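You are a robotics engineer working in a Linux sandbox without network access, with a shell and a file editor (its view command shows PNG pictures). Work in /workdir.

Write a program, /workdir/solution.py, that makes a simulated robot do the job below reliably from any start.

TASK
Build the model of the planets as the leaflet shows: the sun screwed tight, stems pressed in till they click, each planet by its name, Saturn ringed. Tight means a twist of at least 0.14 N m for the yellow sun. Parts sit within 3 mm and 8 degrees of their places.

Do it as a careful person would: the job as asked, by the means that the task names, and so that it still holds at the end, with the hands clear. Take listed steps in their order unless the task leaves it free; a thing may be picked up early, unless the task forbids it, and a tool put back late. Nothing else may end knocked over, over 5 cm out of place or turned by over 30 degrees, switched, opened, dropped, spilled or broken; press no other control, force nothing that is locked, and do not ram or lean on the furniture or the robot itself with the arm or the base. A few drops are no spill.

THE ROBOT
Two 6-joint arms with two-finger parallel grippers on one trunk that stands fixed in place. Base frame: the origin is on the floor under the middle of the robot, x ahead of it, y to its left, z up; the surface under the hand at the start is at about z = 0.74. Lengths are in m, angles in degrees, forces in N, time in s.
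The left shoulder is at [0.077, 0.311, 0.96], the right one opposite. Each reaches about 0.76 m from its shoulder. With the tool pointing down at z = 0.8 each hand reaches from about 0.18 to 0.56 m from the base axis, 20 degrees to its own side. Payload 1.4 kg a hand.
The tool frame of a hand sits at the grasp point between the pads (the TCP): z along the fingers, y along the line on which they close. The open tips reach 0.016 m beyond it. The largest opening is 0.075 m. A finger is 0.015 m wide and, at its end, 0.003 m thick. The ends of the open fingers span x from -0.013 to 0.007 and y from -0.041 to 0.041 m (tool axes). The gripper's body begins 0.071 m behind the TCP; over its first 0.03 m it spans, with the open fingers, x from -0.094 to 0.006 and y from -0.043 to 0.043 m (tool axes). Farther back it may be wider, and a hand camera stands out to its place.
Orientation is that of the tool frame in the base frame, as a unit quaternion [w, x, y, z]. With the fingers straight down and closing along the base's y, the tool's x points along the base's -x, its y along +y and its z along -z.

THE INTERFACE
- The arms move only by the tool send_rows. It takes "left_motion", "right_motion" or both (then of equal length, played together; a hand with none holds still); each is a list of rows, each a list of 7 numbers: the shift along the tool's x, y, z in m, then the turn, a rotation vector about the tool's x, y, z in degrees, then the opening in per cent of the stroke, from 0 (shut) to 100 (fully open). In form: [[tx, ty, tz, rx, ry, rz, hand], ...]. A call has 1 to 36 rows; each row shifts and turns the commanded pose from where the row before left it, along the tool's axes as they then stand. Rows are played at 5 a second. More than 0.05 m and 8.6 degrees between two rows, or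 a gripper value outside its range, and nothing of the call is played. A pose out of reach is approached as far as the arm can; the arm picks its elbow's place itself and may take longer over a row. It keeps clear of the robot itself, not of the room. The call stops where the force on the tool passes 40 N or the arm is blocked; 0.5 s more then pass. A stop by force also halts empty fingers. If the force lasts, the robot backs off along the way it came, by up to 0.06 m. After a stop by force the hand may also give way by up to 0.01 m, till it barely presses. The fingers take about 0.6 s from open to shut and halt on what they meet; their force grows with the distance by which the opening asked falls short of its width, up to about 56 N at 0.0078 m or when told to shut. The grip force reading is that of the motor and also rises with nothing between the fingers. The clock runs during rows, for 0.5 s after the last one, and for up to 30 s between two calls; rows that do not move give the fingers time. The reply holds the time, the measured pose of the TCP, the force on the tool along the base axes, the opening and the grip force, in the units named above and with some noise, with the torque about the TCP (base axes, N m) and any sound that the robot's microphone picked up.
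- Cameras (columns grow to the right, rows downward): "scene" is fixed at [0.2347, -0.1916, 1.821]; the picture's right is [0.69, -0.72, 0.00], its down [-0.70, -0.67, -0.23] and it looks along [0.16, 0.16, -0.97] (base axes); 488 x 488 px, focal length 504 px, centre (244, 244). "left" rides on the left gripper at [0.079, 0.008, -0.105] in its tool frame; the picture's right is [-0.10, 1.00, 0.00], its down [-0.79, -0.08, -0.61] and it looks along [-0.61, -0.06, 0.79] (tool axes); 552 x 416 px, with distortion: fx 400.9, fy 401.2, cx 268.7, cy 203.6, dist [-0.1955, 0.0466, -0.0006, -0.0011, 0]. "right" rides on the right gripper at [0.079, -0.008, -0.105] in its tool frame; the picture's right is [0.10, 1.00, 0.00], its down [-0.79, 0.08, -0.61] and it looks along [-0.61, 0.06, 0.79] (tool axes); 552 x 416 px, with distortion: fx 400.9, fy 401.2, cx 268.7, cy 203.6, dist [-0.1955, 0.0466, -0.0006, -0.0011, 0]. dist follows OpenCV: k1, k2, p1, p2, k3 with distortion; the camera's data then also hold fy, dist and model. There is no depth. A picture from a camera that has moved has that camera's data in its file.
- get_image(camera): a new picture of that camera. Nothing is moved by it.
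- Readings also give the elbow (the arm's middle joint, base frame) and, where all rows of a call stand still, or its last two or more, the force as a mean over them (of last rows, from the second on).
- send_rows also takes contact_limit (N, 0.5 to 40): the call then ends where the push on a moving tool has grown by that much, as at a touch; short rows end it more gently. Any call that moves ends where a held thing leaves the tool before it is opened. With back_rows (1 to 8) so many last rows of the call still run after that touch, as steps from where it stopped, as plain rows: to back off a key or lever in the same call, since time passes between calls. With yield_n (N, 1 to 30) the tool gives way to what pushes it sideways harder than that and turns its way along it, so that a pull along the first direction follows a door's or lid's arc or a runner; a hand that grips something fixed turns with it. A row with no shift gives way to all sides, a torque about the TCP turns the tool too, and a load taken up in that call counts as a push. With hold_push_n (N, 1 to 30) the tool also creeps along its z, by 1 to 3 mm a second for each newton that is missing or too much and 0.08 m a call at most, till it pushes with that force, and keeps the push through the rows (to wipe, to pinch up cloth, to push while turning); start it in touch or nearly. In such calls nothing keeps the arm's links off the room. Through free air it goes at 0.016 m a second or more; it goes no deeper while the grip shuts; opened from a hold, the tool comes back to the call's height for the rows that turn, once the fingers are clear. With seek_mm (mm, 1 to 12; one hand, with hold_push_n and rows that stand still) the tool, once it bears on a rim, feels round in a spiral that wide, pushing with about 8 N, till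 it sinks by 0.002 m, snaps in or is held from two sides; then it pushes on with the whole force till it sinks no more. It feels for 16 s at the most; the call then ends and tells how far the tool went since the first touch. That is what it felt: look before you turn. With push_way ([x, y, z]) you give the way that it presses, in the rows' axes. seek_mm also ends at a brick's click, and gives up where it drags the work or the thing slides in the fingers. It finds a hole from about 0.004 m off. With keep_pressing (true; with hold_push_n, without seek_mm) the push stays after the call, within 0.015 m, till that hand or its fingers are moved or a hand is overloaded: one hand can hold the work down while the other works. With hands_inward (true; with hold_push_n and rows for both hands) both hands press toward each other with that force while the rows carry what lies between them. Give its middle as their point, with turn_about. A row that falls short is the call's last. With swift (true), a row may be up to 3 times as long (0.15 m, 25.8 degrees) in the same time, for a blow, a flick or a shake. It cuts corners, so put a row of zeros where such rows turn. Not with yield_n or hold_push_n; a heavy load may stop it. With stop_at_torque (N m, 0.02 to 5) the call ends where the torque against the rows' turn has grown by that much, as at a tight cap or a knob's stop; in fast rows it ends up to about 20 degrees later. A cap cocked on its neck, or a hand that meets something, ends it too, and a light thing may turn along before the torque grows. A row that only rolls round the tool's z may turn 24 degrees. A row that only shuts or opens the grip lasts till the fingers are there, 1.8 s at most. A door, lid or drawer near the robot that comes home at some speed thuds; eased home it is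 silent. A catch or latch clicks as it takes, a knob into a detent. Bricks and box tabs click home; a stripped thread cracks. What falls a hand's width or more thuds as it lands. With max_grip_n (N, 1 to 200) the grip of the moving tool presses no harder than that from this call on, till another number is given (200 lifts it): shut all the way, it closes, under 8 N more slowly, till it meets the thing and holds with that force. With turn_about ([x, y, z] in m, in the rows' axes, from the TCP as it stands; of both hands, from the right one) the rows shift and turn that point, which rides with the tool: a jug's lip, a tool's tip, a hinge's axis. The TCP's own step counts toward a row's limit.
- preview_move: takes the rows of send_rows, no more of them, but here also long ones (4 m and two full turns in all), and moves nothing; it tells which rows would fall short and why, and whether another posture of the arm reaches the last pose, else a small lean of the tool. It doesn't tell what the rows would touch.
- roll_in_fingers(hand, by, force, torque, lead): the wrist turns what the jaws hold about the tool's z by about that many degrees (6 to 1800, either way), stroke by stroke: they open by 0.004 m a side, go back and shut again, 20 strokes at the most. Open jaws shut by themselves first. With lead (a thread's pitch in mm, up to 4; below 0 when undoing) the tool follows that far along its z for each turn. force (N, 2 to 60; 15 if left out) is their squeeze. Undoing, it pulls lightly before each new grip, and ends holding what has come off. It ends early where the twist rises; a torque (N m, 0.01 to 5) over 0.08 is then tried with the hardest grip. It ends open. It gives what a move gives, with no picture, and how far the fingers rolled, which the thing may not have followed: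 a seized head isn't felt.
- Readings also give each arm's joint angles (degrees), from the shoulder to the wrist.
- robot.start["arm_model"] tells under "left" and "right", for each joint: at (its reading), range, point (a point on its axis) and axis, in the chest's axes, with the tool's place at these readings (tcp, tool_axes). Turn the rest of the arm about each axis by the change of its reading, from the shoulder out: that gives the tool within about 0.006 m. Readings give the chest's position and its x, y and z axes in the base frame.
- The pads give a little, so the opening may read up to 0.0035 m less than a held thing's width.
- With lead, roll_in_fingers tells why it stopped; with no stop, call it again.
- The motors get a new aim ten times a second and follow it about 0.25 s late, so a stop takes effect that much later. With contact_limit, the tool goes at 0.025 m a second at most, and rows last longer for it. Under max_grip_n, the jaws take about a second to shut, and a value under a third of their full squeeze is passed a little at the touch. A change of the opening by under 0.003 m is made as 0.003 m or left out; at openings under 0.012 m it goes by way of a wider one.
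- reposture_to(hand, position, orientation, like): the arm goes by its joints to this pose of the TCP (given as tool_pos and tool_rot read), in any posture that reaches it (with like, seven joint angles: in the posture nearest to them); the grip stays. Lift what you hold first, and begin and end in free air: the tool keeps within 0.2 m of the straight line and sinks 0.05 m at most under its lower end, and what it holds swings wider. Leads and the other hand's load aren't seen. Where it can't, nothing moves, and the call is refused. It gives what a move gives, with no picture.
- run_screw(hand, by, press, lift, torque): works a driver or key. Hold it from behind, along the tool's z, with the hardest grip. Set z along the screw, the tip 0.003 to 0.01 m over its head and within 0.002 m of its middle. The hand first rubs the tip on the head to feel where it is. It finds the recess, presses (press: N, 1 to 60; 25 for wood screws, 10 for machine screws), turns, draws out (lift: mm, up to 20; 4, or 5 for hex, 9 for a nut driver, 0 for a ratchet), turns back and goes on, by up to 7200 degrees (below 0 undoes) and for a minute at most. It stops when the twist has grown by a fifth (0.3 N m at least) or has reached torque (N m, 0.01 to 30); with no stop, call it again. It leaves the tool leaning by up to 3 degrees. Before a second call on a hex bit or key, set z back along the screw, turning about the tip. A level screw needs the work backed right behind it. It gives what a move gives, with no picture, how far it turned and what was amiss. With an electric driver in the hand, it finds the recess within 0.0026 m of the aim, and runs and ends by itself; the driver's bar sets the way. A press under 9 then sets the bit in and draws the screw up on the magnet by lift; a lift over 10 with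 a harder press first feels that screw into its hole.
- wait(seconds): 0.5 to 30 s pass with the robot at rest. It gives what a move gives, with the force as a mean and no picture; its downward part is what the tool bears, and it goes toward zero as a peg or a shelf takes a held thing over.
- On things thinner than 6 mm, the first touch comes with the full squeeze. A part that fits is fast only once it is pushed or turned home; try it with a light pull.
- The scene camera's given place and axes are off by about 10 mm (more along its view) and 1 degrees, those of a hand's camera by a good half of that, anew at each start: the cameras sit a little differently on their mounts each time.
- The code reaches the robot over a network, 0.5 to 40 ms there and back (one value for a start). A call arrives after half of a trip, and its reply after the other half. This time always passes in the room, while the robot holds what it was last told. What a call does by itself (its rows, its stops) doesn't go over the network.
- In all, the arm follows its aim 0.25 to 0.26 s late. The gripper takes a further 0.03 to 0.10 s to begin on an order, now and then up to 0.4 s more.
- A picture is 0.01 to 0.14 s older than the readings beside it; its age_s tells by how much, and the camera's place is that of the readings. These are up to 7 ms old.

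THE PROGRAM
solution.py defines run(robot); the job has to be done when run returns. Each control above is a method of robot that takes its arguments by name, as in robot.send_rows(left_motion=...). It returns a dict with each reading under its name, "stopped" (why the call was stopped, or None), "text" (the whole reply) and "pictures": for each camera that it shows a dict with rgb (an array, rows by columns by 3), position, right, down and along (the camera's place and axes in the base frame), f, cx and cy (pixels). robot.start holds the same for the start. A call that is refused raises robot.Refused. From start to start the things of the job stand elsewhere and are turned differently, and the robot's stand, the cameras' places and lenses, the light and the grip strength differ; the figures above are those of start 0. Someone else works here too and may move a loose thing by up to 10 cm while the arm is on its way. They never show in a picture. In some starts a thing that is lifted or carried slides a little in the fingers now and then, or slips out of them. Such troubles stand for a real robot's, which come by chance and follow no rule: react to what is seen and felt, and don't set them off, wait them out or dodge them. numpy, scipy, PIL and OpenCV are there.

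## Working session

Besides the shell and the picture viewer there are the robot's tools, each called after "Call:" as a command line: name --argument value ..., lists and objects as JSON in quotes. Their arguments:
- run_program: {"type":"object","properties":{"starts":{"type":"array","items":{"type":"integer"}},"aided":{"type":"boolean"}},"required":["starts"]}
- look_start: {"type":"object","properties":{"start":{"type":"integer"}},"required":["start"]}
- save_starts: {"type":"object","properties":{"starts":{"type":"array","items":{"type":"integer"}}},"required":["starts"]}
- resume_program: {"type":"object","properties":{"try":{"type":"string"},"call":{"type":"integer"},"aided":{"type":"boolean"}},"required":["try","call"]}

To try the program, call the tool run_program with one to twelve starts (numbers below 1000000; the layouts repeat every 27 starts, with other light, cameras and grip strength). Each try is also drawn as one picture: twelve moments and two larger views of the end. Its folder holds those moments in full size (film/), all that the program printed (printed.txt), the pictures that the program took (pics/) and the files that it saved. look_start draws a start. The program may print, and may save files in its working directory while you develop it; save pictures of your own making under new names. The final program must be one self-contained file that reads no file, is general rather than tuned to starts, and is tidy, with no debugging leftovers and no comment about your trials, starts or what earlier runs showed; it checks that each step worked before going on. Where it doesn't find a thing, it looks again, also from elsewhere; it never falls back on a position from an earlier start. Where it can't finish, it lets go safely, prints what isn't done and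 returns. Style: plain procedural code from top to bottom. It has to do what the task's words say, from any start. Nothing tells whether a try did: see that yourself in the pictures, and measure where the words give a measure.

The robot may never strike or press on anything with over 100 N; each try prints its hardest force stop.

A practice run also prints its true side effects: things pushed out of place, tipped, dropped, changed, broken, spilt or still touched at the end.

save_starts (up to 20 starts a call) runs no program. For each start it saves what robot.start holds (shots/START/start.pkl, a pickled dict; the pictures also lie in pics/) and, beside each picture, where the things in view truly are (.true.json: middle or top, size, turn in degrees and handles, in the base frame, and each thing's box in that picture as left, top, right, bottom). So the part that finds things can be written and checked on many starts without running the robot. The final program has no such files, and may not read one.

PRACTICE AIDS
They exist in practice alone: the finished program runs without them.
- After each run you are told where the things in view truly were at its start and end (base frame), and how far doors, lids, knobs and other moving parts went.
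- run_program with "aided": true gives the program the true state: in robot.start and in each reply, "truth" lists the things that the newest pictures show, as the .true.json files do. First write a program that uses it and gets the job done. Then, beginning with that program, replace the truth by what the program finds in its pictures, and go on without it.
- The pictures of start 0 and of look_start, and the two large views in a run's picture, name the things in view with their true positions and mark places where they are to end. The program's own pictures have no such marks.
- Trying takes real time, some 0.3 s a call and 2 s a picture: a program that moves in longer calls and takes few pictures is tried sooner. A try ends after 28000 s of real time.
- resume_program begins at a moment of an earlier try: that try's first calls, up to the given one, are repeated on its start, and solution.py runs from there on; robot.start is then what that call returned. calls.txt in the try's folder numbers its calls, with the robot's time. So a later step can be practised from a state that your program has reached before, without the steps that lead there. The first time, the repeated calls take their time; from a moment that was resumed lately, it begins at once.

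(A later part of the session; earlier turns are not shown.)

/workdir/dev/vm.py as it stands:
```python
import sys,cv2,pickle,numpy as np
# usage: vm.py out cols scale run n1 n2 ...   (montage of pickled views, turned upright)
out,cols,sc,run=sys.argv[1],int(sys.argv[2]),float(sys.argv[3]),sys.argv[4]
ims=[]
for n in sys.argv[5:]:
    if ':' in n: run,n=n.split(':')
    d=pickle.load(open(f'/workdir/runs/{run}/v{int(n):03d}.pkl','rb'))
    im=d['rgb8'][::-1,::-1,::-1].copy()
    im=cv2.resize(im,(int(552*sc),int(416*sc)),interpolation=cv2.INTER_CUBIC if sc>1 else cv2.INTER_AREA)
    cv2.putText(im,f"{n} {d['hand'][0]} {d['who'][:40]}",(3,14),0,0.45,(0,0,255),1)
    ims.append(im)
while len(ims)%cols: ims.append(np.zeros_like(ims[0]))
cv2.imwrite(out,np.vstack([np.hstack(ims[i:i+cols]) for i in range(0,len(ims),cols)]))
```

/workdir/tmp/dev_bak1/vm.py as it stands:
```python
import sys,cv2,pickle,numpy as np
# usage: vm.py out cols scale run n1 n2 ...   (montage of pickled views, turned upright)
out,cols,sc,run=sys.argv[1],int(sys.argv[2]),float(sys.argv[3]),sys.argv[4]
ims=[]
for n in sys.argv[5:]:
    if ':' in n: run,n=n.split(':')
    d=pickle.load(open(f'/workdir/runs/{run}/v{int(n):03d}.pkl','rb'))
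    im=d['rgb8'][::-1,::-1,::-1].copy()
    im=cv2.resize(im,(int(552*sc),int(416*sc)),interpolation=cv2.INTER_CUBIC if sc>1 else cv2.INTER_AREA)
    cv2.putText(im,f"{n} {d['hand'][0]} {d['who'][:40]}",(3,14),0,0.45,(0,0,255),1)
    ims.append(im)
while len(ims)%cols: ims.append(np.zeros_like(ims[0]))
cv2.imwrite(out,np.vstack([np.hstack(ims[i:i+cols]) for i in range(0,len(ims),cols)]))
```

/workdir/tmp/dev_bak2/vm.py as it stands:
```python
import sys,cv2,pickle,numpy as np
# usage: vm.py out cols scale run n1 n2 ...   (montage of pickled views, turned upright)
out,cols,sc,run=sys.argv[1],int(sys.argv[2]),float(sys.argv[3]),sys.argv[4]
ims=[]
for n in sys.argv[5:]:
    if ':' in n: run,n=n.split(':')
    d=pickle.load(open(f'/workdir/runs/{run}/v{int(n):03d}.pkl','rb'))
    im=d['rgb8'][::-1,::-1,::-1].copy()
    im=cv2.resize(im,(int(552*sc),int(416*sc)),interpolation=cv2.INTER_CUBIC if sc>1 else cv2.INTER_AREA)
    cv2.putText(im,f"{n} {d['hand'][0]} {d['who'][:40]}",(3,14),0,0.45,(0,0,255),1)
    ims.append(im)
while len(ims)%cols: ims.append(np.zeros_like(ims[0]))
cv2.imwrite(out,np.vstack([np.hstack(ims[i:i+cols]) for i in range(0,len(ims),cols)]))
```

Call:
resume_program --try "024_start3" --call 1306 --aided true

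```text
start 3: the program ran to its end; ended at 1501 s after 49 calls; force stops 0; side effects: none; picture: runs/035_start3/film.png
truly, at the start (base frame, m): planet board middle [0.515, 0.083, 0.77], turned -84.0 degrees; grey planet middle [0.513, -0.276, 0.754], turned -89.0 degrees; cream planet middle [0.447, -0.197, 0.757], turned -89.0 degrees; blue planet middle [0.581, -0.274, 0.757], turned -89.0 degrees; red planet middle [0.512, -0.196, 0.755], turned -89.0 degrees; orange planet middle [0.652, -0.193, 0.766], turned -89.0 degrees; planet ring middle [0.632, 0.41, 0.755], turned -90.0 degrees; beige planet middle [0.653, -0.273, 0.762], turned -89.0 degrees; teal planet middle [0.448, -0.277, 0.76], turned -89.0 degrees; purple planet middle [0.58, -0.194, 0.759], turned -89.0 degrees; short silver stem middle [0.391, 0.317, 0.749], turned 156.0 degrees; long gold stem middle [0.435, 0.4, 0.786], turned -90.0 degrees; short silver stem middle [0.48, 0.33, 0.771], turned -90.0 degrees; long gold stem middle [0.48, 0.4, 0.786], turned -90.0 degrees; short silver stem middle [0.525, 0.33, 0.771], turned -90.0 degrees; long gold stem middle [0.525, 0.4, 0.786], turned -90.0 degrees
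truly, at the end (base frame, m): planet board middle [0.399, 0.041, 0.77], turned -47.0 degrees; grey planet middle [0.513, -0.276, 0.754], turned -89.0 degrees; cream planet middle [0.394, 0.112, 0.833], turned -63.0 degrees; blue planet middle [0.581, -0.274, 0.757], turned -89.0 degrees; red planet middle [0.432, 0.071, 0.831], turned -66.0 degrees; orange planet middle [0.651, -0.193, 0.766], turned -89.0 degrees; planet ring middle [0.479, 0.02, 0.838], turned -158.0 degrees; beige planet middle [0.479, 0.02, 0.838], turned -54.0 degrees; teal planet middle [0.448, -0.277, 0.76], turned -89.0 degrees; purple planet middle [0.529, -0.033, 0.835], turned -96.0 degrees; short silver stem middle [0.39, 0.317, 0.749], turned 174.0 degrees; long gold stem middle [0.394, 0.112, 0.79], turned -132.0 degrees; short silver stem middle [0.316, 0.071, 0.775], turned -140.0 degrees; long gold stem middle [0.432, 0.072, 0.79], turned -135.0 degrees; short silver stem middle [0.352, 0.033, 0.775], turned -136.0 degrees; long gold stem middle [0.479, 0.02, 0.79], turned -135.0 degrees
0] v298 Saturn/placed ok q0.85 s0.57 at[479.7  8.7 838.4] d[0.5 0. 0.3] lean0.0 intool[ 8.9 0. 36.6]
[1491 c1341]   f [472.1 14.7 874.2] [-2.4 0.8 -7.4] [0.5, 0.7, 1.0]
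[1491 c1341]   nudge [-0.1 0.1 -2. ] off [-47.2 53.7 28.3] F [0.5, 0.7, 1.0]
[1492 c1342]   f [470.7 14.8 870.1] [-1.5 0.9 -5.3] [0.8, -0.4, 0.5]
[1492 c1342]   nudge [-0.5 0.2 -2. ] off [-48.6 53.8 24.1] F [0.8, -0.4, 0.5]
[1493 c1343]   f [471.3 14.9 868.3] [-1.7 0.9 -5.5] [-0.1, 0.0, 0.7]
[1493 c1343]   nudge [ 0.3 0.1 -2. ] off [-48.1 53.9 22.4] F [-0.1, 0.0, 0.7]
[1493 c1344] v299 ring/held q0.68/0.66 s0.72 d[-0.1 -0.  0.1] lean0.1 intool[-2.4 -0.2 17.5] gap0.0559
[1493 c1344] v299 Saturn/placed ok q0.89 s0.45 at[479.8  8.6 838.4] d[0.5 0.1 0.4] lean0.0 intool[ 5.5 0. 31.3]
[1494 c1345]   f [471.5 14.7 865.1] [-1.9 1.1 -4.3] [0.6, 0.1, 1.2]
[1494 c1345]   nudge [-0. 0. -2.] off [-47.8 53.9 19. ] F [0.6, 0.1, 1.2]
[1494 c1346]   f [470.9 15. 863.7] [-1.5 1. -4.9] [1.0, -0.3, 0.2]
[1494 c1346]   nudge [-0.1 0.1 -2. ] off [-48.4 54.1 17.6] F [1.0, -0.3, 0.2]
[1495 c1347]   f [471.1 14.6 862. ] [-1.4 1.3 -5.2] [0.3, 1.0, 1.4]
[1495 c1347]   nudge [ 0.2 0. -2. ] off [-48.2 53.8 15.9] F [0.3, 1.0, 1.4]
[1495 c1348] v300 ring/held q0.80/0.73 s0.55 d[ 0. -0. 0.] lean0.1 intool[-2.4 -0.2 17.5] gap0.0559
[1495 c1348] v300 Saturn/placed ok q0.87 s0.52 at[479.4  8.7 839.1] d[ 0. -0.2 -0.1] lean0.0 intool[ 2.4 0. 25. ]
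[1496 c1349]   f [471.6 15.1 860.5] [-2.  1.2 -5.7] [-1.1, -0.1, 0.9]
[1496 c1349]   nudge [-0.2 0.2 -2. ] off [-47.5 54.2 14.1] F [-1.1, -0.1, 0.9]
[1497 c1350]   f [468.3 16.7 854.1] [ -6.2  4.5 -10.5] [-0.1, -0.1, 1.4]
[1497 c1350] push2.5/0 off [-2.8 1.9 -1.2] lean0.9 F [-0.1, -0.1, 1.4] T [0.01, -0.01, 0.01] lead [0.  1.  0.2 1.1 0.3 0.2]  []
[1497 c1351] v301 ring/held q0.48/0.60 s0.90 d[-0.4 0.  0.8] lean0.3 intool[-2.8 -0.2 18.2] gap0.0559
[1497 c1351] v301 Saturn/placed FAIL q0.37 s1.00 at[479.  9.2 839.5] d[0. 0. 0.] lean0.0 intool[-4.5 0. 19.1]
[1498 c1352]   f [468.6 15.3 853.9] [-2.2 2.3 -5.2] [2.4, -0.3, 2.1]
[1498 c1352] SEAT ring [-1.2 -0.6 -2.1] ('planet ring', [0.479, 0.02, 0.838], 1)
[1500 c1353] l {'max_grip_n': 200} stop: None F [1.3, -0.6, -0.8] gap 0.0708 tool [467.2 15.8 851.3] tilt29.3 cmd-read [-0.8 1.9 -2.7] []
[1501 c1354]   f [466.5 15.6 883.4] [0.7 0.2 2.9] [2.2, -0.8, -2.8]
[1501 c1355] v302 ring/placed ok q0.69 s1.00 at[477.5  9.3 840.9] d[ 2.5 -0.3 -0.4] lean0.1 intool[ 9.7 1.4 43.2]
[1501 c1355] shows ring 302 True
checkpoint ring call 1355 t 1501.2
```

```bash
cd /workdir; sed -n 1,48p runs/035_start3/printed.txt | cut -c1-170; python3 dev/vm.py tmp/a.png 3 1 035_start3 289 291 293 295 300 302
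```

```text
[1461 c1307]   f [ 273.8 -459.8 950.6] [-3.9 -0.4 -0.6] [3.0, 0.2, 1.3]
[1465 c1308]   f [639.3 391.8 826.5] [ -1.4  1.1 -10.9] [0.8, 0.4, 0.6]
[1466 c1309]   f [637.7 393.5 810.8] [-0.8 0.8 -6.3] [-9.0, -0.9, -0.2]
[1466 c1309] travel l [638.1 393.1 815.5] head40 tilt30 room17
[1466 c1310] v287 ring/loose ok q0.85 s1.00 at[642.2 398.3 762.6] d[-1.1 1.5 -7.3] lean1.0 intool[18.1 0.6 45.2]
[1467 c1311]   f [634.9 391.8 789.3] [0.3 0.8 3. ] [-0.9, 0.7, -0.2]
[1468 c1312]   f [635.3 392.1 790.1] [0.2 1.3 5.2] [5.6, 0.9, 0.0]
[1469 c1313]   f [635.5 392.5 792.2] [-0.1 1.2 5.5] [9.5, 1.4, -1.4]
[1469 c1314] v288 ring/loose ok q0.88 s1.00 at[644. 398.2 761.3] d[-0.5 -1.3 1.8] lean0.9 intool[ 6.8 -1.1 31.7]
[1470 c1315]   f [638.9 393.5 781.1] [-2. -1.3 -9.8] [-2.6, -0.4, 1.7]
[1471 c1316]   f [636.3 392.5 768. ] [-1.2 -1.4 -6.8] [-7.5, -1.1, 0.4]
[1472 c1317]   f [637.3 392.3 769.8] [-1.5 -1.3 -5.5] [-5.6, -0.6, 0.3]
[1472 c1318]   f [635.9 391. 767.3] [-0.4 0.1 -1.7] [-11.9, -0.2, 0.4]
[1473 c1319]   f [635.9 392.3 770.9] [ 0.7 0.2 -1.5] [-3.9, -0.9, -0.7]
[1474 c1320]   f [636.9 392.9 770.2] [ 0.8 -0.3 -0.6] [-3.2, -0.2, -0.9]
[1474 c1321] v289 ring/loose ok q0.82 s1.00 at[644. 398.5 760.6] d[0.1 0.3 0.7] lean0.9 intool[-3.1 -0.1 12.8]
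[1474 c1321] before [636.9 392.9 770.2] [ 0.8 -0.3 -0.6] [-3.2, -0.2, -0.9] ('planet ring', [0.632, 0.41, 0.755], 0)
[1475 c1322] l {'max_grip_n': 200} stop: None F [-4.2, -1.1, -0.8] gap 0.0636 tool [638.2 393.1 775.2] tilt30.1 cmd-read [-0.5 -0.6 -5.7] []
[1475 c1323] at 0.064 ('planet ring', [0.632, 0.41, 0.755], 0)
[1476 c1324] l {'max_grip_n': 200} stop: None F [-0.4, 0.6, 0.2] gap 0.0596 tool [638.3 393. 775.1] tilt30.1 cmd-read [-0.6 -0.5 -5.6] []
[1476 c1325] at 0.06 ('planet ring', [0.632, 0.41, 0.755], 0)
[1477 c1326] l {'max_grip_n': 200} stop: None F [0.0, 1.0, 0.0] gap 0.0566 tool [638.3 393. 775.1] tilt30.1 cmd-read [-0.6 -0.5 -5.6] []
[1477 c1327] at 0.056 ('planet ring', [0.635, 0.411, 0.755], 0)
[1478 c1328] l {'max_grip_n': 20} stop: None F [0.2, 0.0, -0.4] gap 0.0559 tool [638.3 393. 775.1] tilt30.1 cmd-read [-0.6 -0.5 -5.6] []
[1481 c1331]   f [637.2 392.5 811.3] [1.1 0.5 3.8] [-10.2, -0.7, -1.8]
[1481 c1332] v294 ring/held q0.41/0.80 s0.92 d[-2.2 -0.  0.3] lean0.6 intool[-1.8 -0. 16.8] gap0.0559
[1485 c1333]   f [471.8 17.9 920.9] [ 1.5 -2.3 4.1] [1.3, -0.3, -0.2]
[1485 c1333] travel l [473.2 15.6 925. ] head-35 tilt30 room44
[1485 c1334] v295 ring/held q0.80/0.81 s0.90 d[-0.2 -0.1 0.3] lean0.3 intool[-2. -0.1 17.1] gap0.0559
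[1487 c1335]   f [474.2 13.9 903.9] [-1.1 1.6 -4.4] [-7.3, 4.5, 0.3]
[1487 c1335] travel l [473.2 15.6 899.4] head-35 tilt30 room49
[1487 c1336] v296 ring/held q0.83/0.78 s0.89 d[-0.1 -0.1 0.2] lean0.8 intool[-2.1 -0.2 17.3] gap0.0559
[1487 c1336] v296 Saturn/placed ok q0.58 s1.00 at[478.6  8.3 837.7] d[ 1. -0.  0.3] lean0.1 intool[27.7 -1.6 60.5]
[1489 c1337]   f [469.7 15.3 884. ] [-0.6 0.8 -4.7] [-4.1, 2.6, -1.0]
[1489 c1338] v297 ring/held q0.81/0.80 s0.89 d[-0.1 -0.  0.1] lean0.0 intool[-2.2 -0.2 17.3] gap0.0559
[1489 c1338] v297 Saturn/placed ok q0.60 s0.70 at[478.9  8.4 838.4] d[ 0.6 -0.  0.4] lean0.0 intool[12.5 -0. 45.2]
[1490 c1339]   f [471.4 14.8 874.7] [-1.6 0.6 -5.9] [-1.7, 2.0, 0.3]
[1490 c1340] v298 ring/held q0.82/0.81 s0.83 d[-0. 0. 0.] lean0.1 intool[-2.3 -0.2 17.4] gap0.0559
[1490 c1340] v298 Saturn/placed ok q0.85 s0.57 at[479.7  8.7 838.4] d[0.5 0. 0.3] lean0.0 intool[ 8.9 0. 36.6]
[1491 c1341]   f [472.1 14.7 874.2] [-2.4 0.8 -7.4] [0.5, 0.7, 1.0]
[1491 c1341]   nudge [-0.1 0.1 -2. ] off [-47.2 53.7 28.3] F [0.5, 0.7, 1.0]
[1492 c1342]   f [470.7 14.8 870.1] [-1.5 0.9 -5.3] [0.8, -0.4, 0.5]
[1492 c1342]   nudge [-0.5 0.2 -2. ] off [-48.6 53.8 24.1] F [0.8, -0.4, 0.5]
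[1493 c1343]   f [471.3 14.9 868.3] [-1.7 0.9 -5.5] [-0.1, 0.0, 0.7]
[1493 c1343]   nudge [ 0.3 0.1 -2. ] off [-48.1 53.9 22.4] F [-0.1, 0.0, 0.7]
[1493 c1344] v299 ring/held q0.68/0.66 s0.72 d[-0.1 -0.  0.1] lean0.1 intool[-2.4 -0.2 17.5] gap0.0559
[1493 c1344] v299 Saturn/placed ok q0.89 s0.45 at[479.8  8.6 838.4] d[0.5 0.1 0.4] lean0.0 intool[ 5.5 0. 31.3]
[1494 c1345]   f [471.5 14.7 865.1] [-1.9 1.1 -4.3] [0.6, 0.1, 1.2]
```

View /workdir/tmp/a.png

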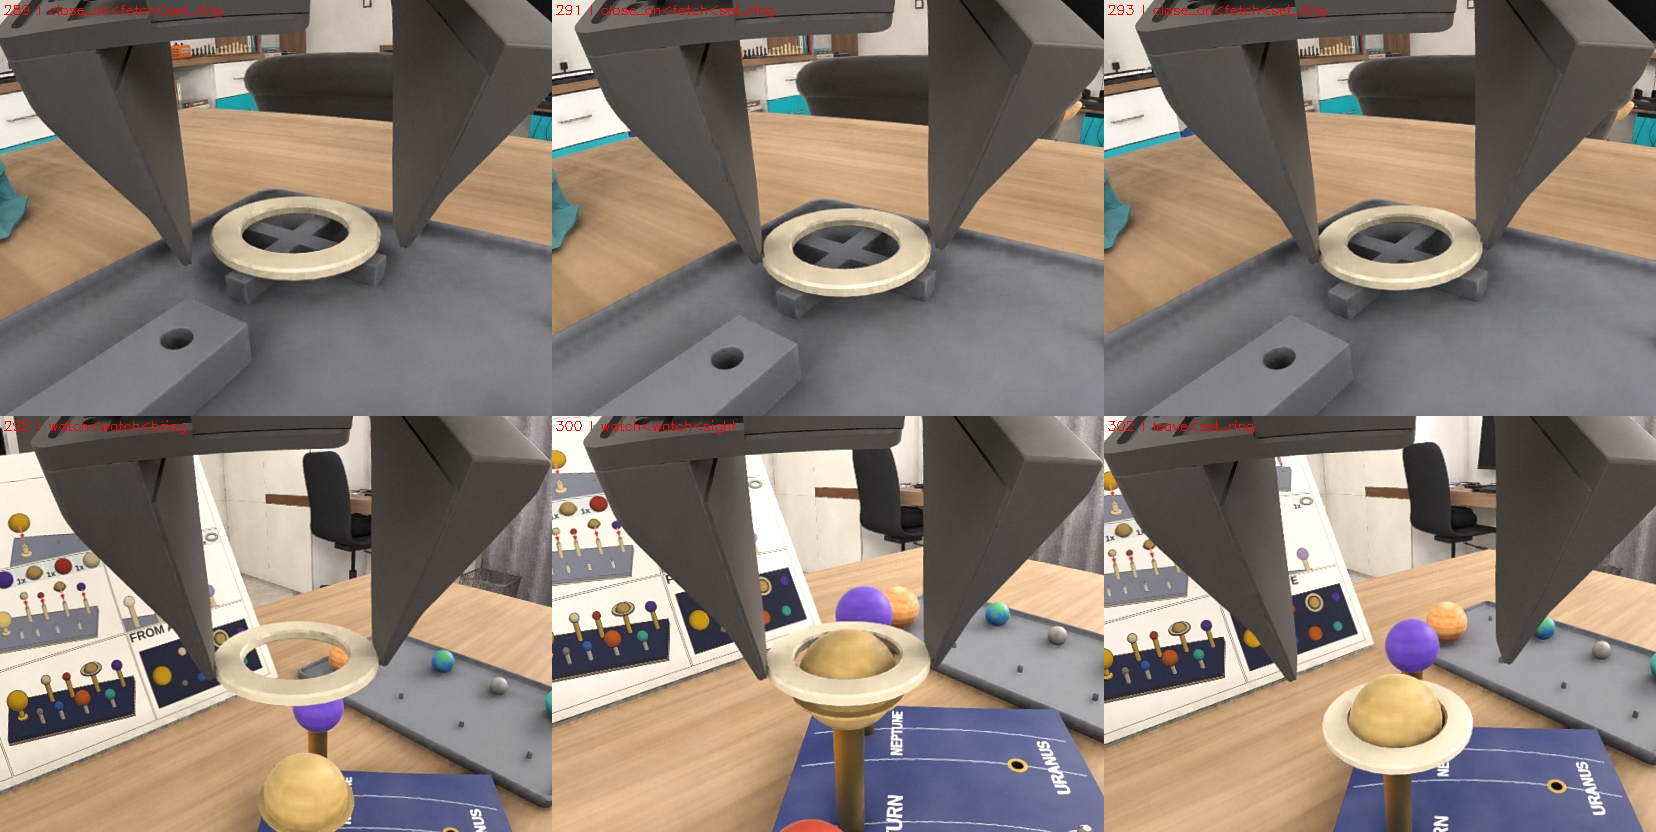

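```bash
cd /workdir/dev; ls -la; wc -l m*.py; cat build.sh
```

```text
total 284
drwxr-xr-x 3 agent agent  4096 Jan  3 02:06 .
drwxr-xr-x 9 agent agent  4096 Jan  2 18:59 ..
drwxr-xr-x 2 agent agent  4096 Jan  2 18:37 __pycache__
-rw-r--r-- 1 agent agent  5827 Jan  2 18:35 ba0.py
-rw-r--r-- 1 agent agent  2259 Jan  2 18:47 ba1.py
-rwxr-xr-x 1 agent agent   287 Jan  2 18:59 build.sh
-rw-r--r-- 1 agent agent  2208 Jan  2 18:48 cal.py
-rw-r--r-- 1 agent agent  1868 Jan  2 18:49 cal2.py
-rw-r--r-- 1 agent agent  1004 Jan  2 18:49 cal3.py
-rw-r--r-- 1 agent agent   722 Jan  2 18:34 cam.py
-rw-r--r-- 1 agent agent   634 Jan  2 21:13 crop.py
-rw-r--r-- 1 agent agent  3926 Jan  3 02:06 harness.py
-rw-r--r-- 1 agent agent  1742 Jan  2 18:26 kin.py
-rw-r--r-- 1 agent agent 14539 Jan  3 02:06 m1_base.py
-rw-r--r-- 1 agent agent 19072 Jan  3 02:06 m2_board.py
-rw-r--r-- 1 agent agent 15745 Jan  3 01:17 m3_parts.py
-rw-r--r-- 1 agent agent  9192 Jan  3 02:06 m4_table.py
-rw-r--r-- 1 agent agent 14589 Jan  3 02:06 m5_grip.py
-rw-r--r-- 1 agent agent  4390 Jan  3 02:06 m6_drag.py
-rw-r--r-- 1 agent agent  7002 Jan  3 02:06 m6_lying.py
-rw-r--r-- 1 agent agent  6558 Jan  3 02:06 m7_build.py
-rw-r--r-- 1 agent agent  5229 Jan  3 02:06 m8_begin.py
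-rw-r--r-- 1 agent agent   575 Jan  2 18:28 mont.py
-rw-r--r-- 1 agent agent  2624 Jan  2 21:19 off.py
-rw-r--r-- 1 agent agent  5072 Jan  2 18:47 trk.py
-rw-r--r-- 1 agent agent   727 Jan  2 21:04 vm.py
-rw-r--r-- 1 agent agent  2388 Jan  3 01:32 world.py
-rw-r--r-- 1 agent agent   354 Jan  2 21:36 x1.py
-rw-r--r-- 1 agent agent   178 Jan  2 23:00 x10.py
-rw-r--r-- 1 agent agent   696 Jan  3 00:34 x11.py
-rw-r--r-- 1 agent agent   352 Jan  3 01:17 x12.py
-rw-r--r-- 1 agent agent   586 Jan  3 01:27 x13.py
-rw-r--r-- 1 agent agent   296 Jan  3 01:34 x14.py
-rw-r--r-- 1 agent agent   705 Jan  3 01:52 x15.py
-rw-r--r-- 1 agent agent   673 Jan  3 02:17 x16.py
-rw-r--r-- 1 agent agent  1428 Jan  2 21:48 x2.py
-rw-r--r-- 1 agent agent  1028 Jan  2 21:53 x3.py
-rw-r--r-- 1 agent agent   673 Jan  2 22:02 x4.py
-rw-r--r-- 1 agent agent   442 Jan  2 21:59 x5.py
-rw-r--r-- 1 agent agent  1764 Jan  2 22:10 x6.py
-rw-r--r-- 1 agent agent  1133 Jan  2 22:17 x7.py
-rw-r--r-- 1 agent agent  1719 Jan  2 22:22 x8.py
-rw-r--r-- 1 agent agent  1027 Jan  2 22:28 x9.py
-rw-r--r-- 1 agent agent   745 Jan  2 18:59 x_survey.py
-rw-r--r-- 1 agent agent  1648 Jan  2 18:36 xbase.py
-rw-r--r-- 1 agent agent  1609 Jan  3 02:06 xfull.py
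-rw-r--r-- 1 agent agent  1838 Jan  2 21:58 xlib.py
-rw-r--r-- 1 agent agent   918 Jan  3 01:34 xlog.py
  390 m1_base.py
  401 m2_board.py
  295 m3_parts.py
  199 m4_table.py
  342 m5_grip.py
   94 m6_drag.py
  145 m6_lying.py
  167 m7_build.py
  143 m8_begin.py
   12 mont.py
 2188 total
#!/bin/bash
# build.sh [experiment.py]: dev build with harness, or the final one without arguments
cd /workdir/dev
if [ -n "$1" ]; then cat m[1-9]*.py harness.py "$1" > ../solution.py; else cat m[1-9]*.py > ../solution.py; fi
python3 -m py_compile ../solution.py && wc -l ../solution.py
```

```bash
cd /workdir/dev; cat m1_base.py
```

```text
"""Build the model of the planets as its leaflet shows.

The hands first calibrate themselves on the printed board, and draw the board into
reach by its post. Then follow the leaflet's steps: the sun, the long stems, the short
stems, the planets of the long stems, Saturn's ring, the planets of the short stems.
Every part is measured in the hand cameras before it is taken, in the fingers, and in
its place. Lengths are in metres, poses are 4 x 4 matrices in the base frame.
"""
from itertools import chain, product
from types import SimpleNamespace

import cv2
import numpy as np
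from scipy import ndimage

# ------------------------------------------------------------------ the robot

HANDS = ('left', 'right')
SIDE = {'left': 1, 'right': -1}
STROKE = 0.075
UPPER_ARM, FOREARM, WRIST, ELBOW_BEND = 0.264, 0.2522, 0.0738, 13.76
WRIST_IN_TOOL = np.array([-0.044, 0.0, -0.166])
JOINT_LOW = np.array([-148.0, -88, 18, -88, 2, -118])
JOINT_HIGH = np.array([173.0, 118, 175, 88, 178, 118])
STIFFNESS = np.array([80.0, 80, 80, 10, 10, 10])
UP = np.array([0.0, 0.0, 1.0])
TABLE = 0.740
TRAVEL_HEIGHT = 0.925

# Spread of an arm's errors: joint zeros, place and lean of its base, link lengths,
# turn and shift of its camera.
ERROR_SPREAD = np.repeat([0.04, 0.008, 0.01, 0.003, 0.008, 0.006], [6, 3, 3, 3, 3, 3])

# -------------------------------------------------------------------- the kit

BOARD_TOP = 0.762
BOARD_HALF = np.array([0.17, 0.08])
POST = np.array([-0.132, 0.0, 0.0])
POST_SHOULDER = 0.030
SUN_LOOSE, SUN_TIGHT = 0.0624, 0.0556
HOLES = {
    'Mercury': (-0.078, -0.040), 'Venus': (-0.055, 0.045),
    'Earth': (-0.026, -0.040), 'Mars': (0.0, 0.045),
    'Jupiter': (0.040, -0.040), 'Saturn': (0.070, 0.045),
    'Uranus': (0.115, -0.040), 'Neptune': (0.142, 0.045),
}
HOLE_RIM = 0.00575
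ROWS = {'long': ('Venus', 'Mars', 'Saturn', 'Neptune'), 'short': ('Mercury', 'Earth', 'Jupiter', 'Uranus')}
STEM_BODY = {'long': 0.060, 'short': 0.030}

# Radius, depth of the flat bottom under the middle, and tint of each ball. A tint is
# log(red / green) and log(blue / green), less those of the table, and their tolerances.
BALLS = {
    'sun': (0.027, 0.025, (0.0, -1.1, 0.25, 0.7)),
    'Mercury': (0.0095, 0.0075, (-0.17, 0.23, 0.11, 0.11)),
    'Venus': (0.0125, 0.0105, (-0.15, 0.05, 0.12, 0.15)),
    'Earth': (0.013, 0.011, (-0.85, 0.62, 0.4, 0.25)),
    'Mars': (0.0105, 0.0085, (0.7, -0.02, 0.35, 0.25)),
    'Jupiter': (0.022, 0.021, (0.18, -0.25, 0.2, 0.2)),
    'Saturn': (0.018, 0.017, (-0.03, -0.17, 0.11, 0.14)),
    'Uranus': (0.0155, 0.0145, (-0.9, 0.22, 0.45, 0.15)),
    'Neptune': (0.015, 0.014, (0.13, 1.07, 0.25, 0.45)),
}
TINTS = {'wood': (0, 0, 0.08, 0.1), 'tray': (-0.2, 0.29, 0.1, 0.13), 'ring': (-0.14, 0.1, 0.12, 0.16),
         'long': (0.03, -0.43, 0.18, 0.3), 'short': (-0.16, 0.22, 0.12, 0.16)}

# The tray of the stems, in its own frame.
TRAY_FLOOR, TRAY_RIM, RACK_TOP = 0.745, 0.751, 0.757
TRAY_HALF = np.array([0.135, 0.085])
RACKS = {'long': 0.03, 'short': -0.04}
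RACK_HOLES = (-0.105, -0.06, -0.015, 0.03)
RING_SEAT, SUN_SEAT = np.array([0.092, 0.04]), np.array([0.095, -0.047])

S = SimpleNamespace()


class Failed(Exception):
    """A step could not be done."""


# ------------------------------------------------------------------- geometry

def rot(vector):
    return cv2.Rodrigues(np.asarray(vector, float))[0]


def rotvec(matrix):
    axis = np.array([matrix[2, 1] - matrix[1, 2], matrix[0, 2] - matrix[2, 0],
                     matrix[1, 0] - matrix[0, 1]]) / 2
    return axis / max(norm(axis), 1e-12) * np.arctan2(norm(axis), (np.trace(matrix[:3, :3]) - 1) / 2)


def norm(vector):
    return np.linalg.norm(vector, axis=-1)


def unit(vector):
    return vector / np.maximum(norm(vector), 1e-12)[..., None]


def wrap(degrees):
    return (degrees + 180) % 360 - 180


def bearing(vector):
    return np.degrees(np.arctan2(vector[1], vector[0]))


def level(degrees):
    """The horizontal direction with this bearing."""
    angle = np.radians(degrees)
    return np.stack([np.cos(angle), np.sin(angle), 0 * angle], -1)


def pose(matrix, point):
    result = np.eye(4)
    result[:3, :3], result[:3, 3] = matrix, point
    return result


def inverse(frame):
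    return pose(frame[:3, :3].T, -frame[:3, :3].T @ frame[:3, 3])


def place(frame, points):
    return np.asarray(points) @ frame[:3, :3].T + frame[:3, 3]


def shifted(frame, shift):
    return pose(frame[:3, :3], frame[:3, 3] + shift)


def turned(frame, vector, pivot):
    matrix = rot(vector)
    return pose(matrix, pivot - matrix @ pivot) @ frame


def flat_pose(x, y, yaw, height=BOARD_TOP):
    """The frame of something that lies flat at this place."""
    return pose(rot(np.radians(yaw) * UP), [x, y, height])


def axis_pose(point, axis):
    """A frame at `point` with its z along `axis`."""
    normal = np.cross(UP, axis)
    return pose(rot(unit(normal + [1e-12, 0, 0]) * np.arctan2(norm(normal), axis[2])), point)


def lean_of(frame):
    return np.degrees(np.arccos(np.clip(frame[2, 2], -1, 1)))


def tool_pose(point, heading, tilt, held=(0, 0, 0)):
    """The tool with its point `held` at `point`, its camera looking along `heading`
    and its fingers leaning that way by `tilt`."""
    matrix = rot(np.radians(heading) * UP) @ rot([0, np.pi - np.radians(tilt), 0])
    return pose(matrix, point - matrix @ np.asarray(held))


def heading_of(tool):
    return wrap(bearing(tool[:3, 1]) - 90)


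def tilt_of(tool):
    return np.degrees(np.arctan2(-tool[2, 0], -tool[2, 2]))


def solve(residuals, start, spread, scale=np.inf, steps=3):
    """Robust least squares for unknowns that lie within `spread` of zero.
    Returns them, their residuals and their covariance."""
    x = np.array(start, float)
    for _ in range(steps):
        now = residuals(x)
        slope = np.array([(residuals(x + 1e-6 * e) - now) * 1e6 for e in np.eye(len(x))]).T
        weight = 1 / (1 + (now / scale) ** 2)
        normal = slope.T @ (slope * weight[:, None]) + np.diag(1 / spread ** 2)
        x -= np.linalg.solve(normal, slope.T @ (weight * now) + x / spread ** 2)
    return x, residuals(x), np.linalg.inv(normal)


# ----------------------------------------------------------------- kinematics

def shoulder(hand):
    return np.array([0.06, 0.3 * SIDE[hand], 0.96])


def radial(hand, point):
    return bearing(point - shoulder(hand))


def posture(hand, tool):
    """Joint angles, joint axes and points on these axes; the elbow is straight
    where the pose is out of reach."""
    base, x_axis, z_axis = shoulder(hand), tool[:3, 0], tool[:3, 2]
    wrist = place(tool, WRIST_IN_TOOL)
    yaw = radial(hand, wrist)
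    out, across = level(yaw), level(yaw + 90)
    pitch = np.arctan2(z_axis @ out, z_axis[2]) % (2 * np.pi)
    neck = wrist - WRIST * (np.sin(pitch) * out + np.cos(pitch) * UP)
    top = base + 0.02 * out
    span = neck - top
    cosine = (span @ span - UPPER_ARM ** 2 - FOREARM ** 2) / (2 * UPPER_ARM * FOREARM)
    bend = np.arccos(np.clip(cosine, -1, 1))
    lift = np.arctan2(span @ out, span[2]) - np.arctan2(
        FOREARM * np.sin(bend), UPPER_ARM + FOREARM * np.cos(bend))
    elbow = top + UPPER_ARM * (np.sin(lift) * out + np.cos(lift) * UP)
    pivot = np.cos(pitch) * out - np.sin(pitch) * UP
    swing = np.arcsin(np.clip(z_axis @ across, -1, 1))
    roll = np.arctan2(-pivot @ tool[:3, 1], pivot @ x_axis)
    angles = np.degrees([0, lift, bend, pitch - lift - bend, SIDE[hand] * swing, -SIDE[hand] * roll])
    angles += [-SIDE[hand] * yaw, 0, ELBOW_BEND - 100 * max(cosine - 1, 0), -ELBOW_BEND, 90, 0]
    return angles, (UP, across, across, across, pivot, z_axis), (base, top, elbow, neck, wrist, wrist)


def true_pose(hand, read, errors=None):
    """Where the tool truly is when the motors read this pose."""
    errors = S.errors[hand] if errors is None else errors
    _, axes, points = posture(hand, read)
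    links = np.array([unit(points[2] - points[1]), unit(points[3] - points[2]), axes[1]])
    tool = shifted(read, errors[12:15] @ links)
    for joint in range(5, -1, -1):
        tool = turned(tool, errors[joint] * axes[joint], points[joint])
    return shifted(turned(tool, errors[9:12], points[0]), errors[6:9])


def read_pose(hand, tool):
    """What the motors must read for the tool to be truly at this pose."""
    read = tool
    for _ in range(4):
        read = read @ inverse(true_pose(hand, read)) @ tool
    return read


def joint_room(hand, read):
    """Degrees that are left to the nearest joint limit."""
    angles = posture(hand, read)[0]
    return min((angles - JOINT_LOW).min(), (JOINT_HIGH - angles).min())


def reachable(hand, tool, room=2.0):
    return joint_room(hand, tool) > -25 and joint_room(hand, read_pose(hand, tool)) > room


def bent(hand, read, angles):
    """This pose after the joints have turned on by these angles."""
    _, axes, points = posture(hand, read)
    for joint in range(5, -1, -1):
        read = turned(read, angles[joint] * axes[joint], points[joint])
    return read


def pushing(hand, read, force, point):
    """The command under which the soft joints, held at this pose, exert this force at this point."""
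    _, axes, points = posture(hand, read)
    return bent(hand, read, (np.cross(point - np.array(points), force) * axes).sum(1) / STIFFNESS)


def camera_mount(hand, errors):
    return S.mount[hand] @ pose(rot(errors[15:18]), errors[18:21])


# --------------------------------------------------------------------- motion

def reading(hand):
    w, *axis = S.reply[hand + '_tool_rot']
    vector = unit(np.array(axis)) * 2 * np.arctan2(norm(np.array(axis)), w)
    return pose(rot(vector), S.reply[hand + '_tool_pos'])


def tool_now(hand):
    return true_pose(hand, reading(hand))


def gap_now(hand):
    return S.reply[hand + '_finger_gap']


def send(hand, rows, **options):
    """Play rows of shifts and turns at the present opening; True if all were played."""
    opening = 100 * S.opening[hand] / STROKE
    rows = [[float(value) for value in row] + [opening] for row in rows]
    for first in range(0, len(rows), 36):
        S.reply = S.robot.send_rows(**{hand + '_motion': rows[first:first + 36]}, **options)
        S.heard += S.reply['text'].lower()
        if S.reply['stopped']:
            S.command[hand] = reading(hand)
            return False
    return True


def follow(hand, reads, step=0.03, rest=0, **options):
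    """Lead the command through these poses of the motors, in steps of at most `step`."""
    rows, last = [], S.command[hand]
    for goal in reads:
        shift, turn = goal[:3, 3] - last[:3, 3], rotvec(last[:3, :3].T @ goal[:3, :3])
        count = 1 + int(max(norm(shift) / step, np.degrees(norm(turn)) / 7))
        for index in range(count):
            axes = last[:3, :3] @ rot(turn * index / count)
            rows.append(np.r_[axes.T @ shift, np.degrees(turn)] / count)
        last = goal
    S.command[hand] = last
    return send(hand, rows + [np.zeros(6)] * rest, **options)


def follow_on(hand, reads, rest=0):
    """Follow these poses from the first on, with the lead that the command has over it."""
    turn, shift = S.command[hand][:3, :3] @ reads[0][:3, :3].T, (S.command[hand] - reads[0])[:3, 3]
    return follow(hand, [pose(turn @ read[:3, :3], read[:3, 3] + shift) for read in reads[1:]], rest=rest)


def nudge(hand, shift, step=0.01, **options):
    return follow(hand, [shifted(S.command[hand], np.asarray(shift))], step, **options)


def move(hand, tool, step=0.02, **options):
    """Go straight from where the tool is to this pose."""
    goal, now = read_pose(hand, tool), reading(hand)
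    if norm(now[:3, 3] - S.command[hand][:3, 3]) > 0.004:
        S.command[hand] = now
    return follow(hand, [goal], step, **options)


def settle(hand, tool, within=0.0005, tries=5):
    """Correct for sag and friction till the tool is at this pose."""
    goal = read_pose(hand, tool)
    for _ in range(tries):
        now, command = reading(hand), S.command[hand]
        shift, turn = goal[:3, 3] - now[:3, 3], rotvec(goal[:3, :3] @ now[:3, :3].T)
        if norm(shift) < within and np.degrees(norm(turn)) < 1.0:
            return
        if not follow(hand, [shifted(turned(command, turn, command[:3, 3]), shift)], 0.01):
            return


def swing_path(hand, start, goal):
    """Poses between two, on an arc round the shoulder, so that they stay in reach."""
    def polar(tool):
        yaw = radial(hand, tool[:3, 3])
        return np.array([yaw, norm((tool[:3, 3] - shoulder(hand))[:2]), tool[2, 3],
                         wrap(heading_of(tool) - yaw), tilt_of(tool)])
    first, last = polar(start), polar(goal)
    count = 1 + int(np.max(np.abs(last - first) / [3.2, 0.028, 0.028, 4.5, 5]))
    path = []
    for yaw, radius, height, roll, tilt in np.linspace(first, last, count + 1)[1:-1]:
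        point = shoulder(hand) + radius * level(yaw)
        path.append(tool_pose(np.r_[point[:2], height], yaw + roll, tilt))
    return path + [goal]


def raised(hand, tool, height):
    """This pose at the given height or over it, drawn in as far as the reach asks."""
    tool = shifted(tool, max(height - tool[2, 3], 0) * UP)
    inward = -level(radial(hand, tool[:3, 3]))
    for back in np.arange(0, 0.15, 0.005):
        if reachable(hand, shifted(tool, back * inward), 4):
            return shifted(tool, back * inward)
    return tool


def travel(hand, tool, height=TRAVEL_HEIGHT):
    """Go up, over everything, and down to this pose."""
    for _ in range(3):
        if norm(reading(hand)[:3, 3] - S.command[hand][:3, 3]) > 0.004:
            S.command[hand] = reading(hand)
        start = raised(hand, tool_now(hand), height)
        path = [start] + [raised(hand, stop, 0) for stop in swing_path(hand, start, raised(hand, tool, height))]
        if not follow(hand, [read_pose(hand, stop) for stop in path + [tool]], 0.04, rest=1):
            break
        if norm(tool_now(hand)[:3, 3] - tool[:3, 3]) < 0.025:
            return settle(hand, tool, 0.005, 2)
    raise Failed(f'the {hand} arm did not get through: {S.reply["stopped"] or "out of reach"}')


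def grip(hand, opening, force=200):
    S.opening[hand] = float(np.clip(opening, 0, STROKE))
    send(hand, [np.zeros(6)] * 2, max_grip_n=force)


def park(hand):
    rest = np.array([0.27, 0.46 * SIDE[hand], 0.95])
    if norm(tool_now(hand)[:3, 3] - rest) > 0.03:
        travel(hand, tool_pose(rest, 15 * SIDE[hand], 5))


def use(hand):
    """Make room for this hand."""
    park('right' if hand == 'left' else 'left')
```

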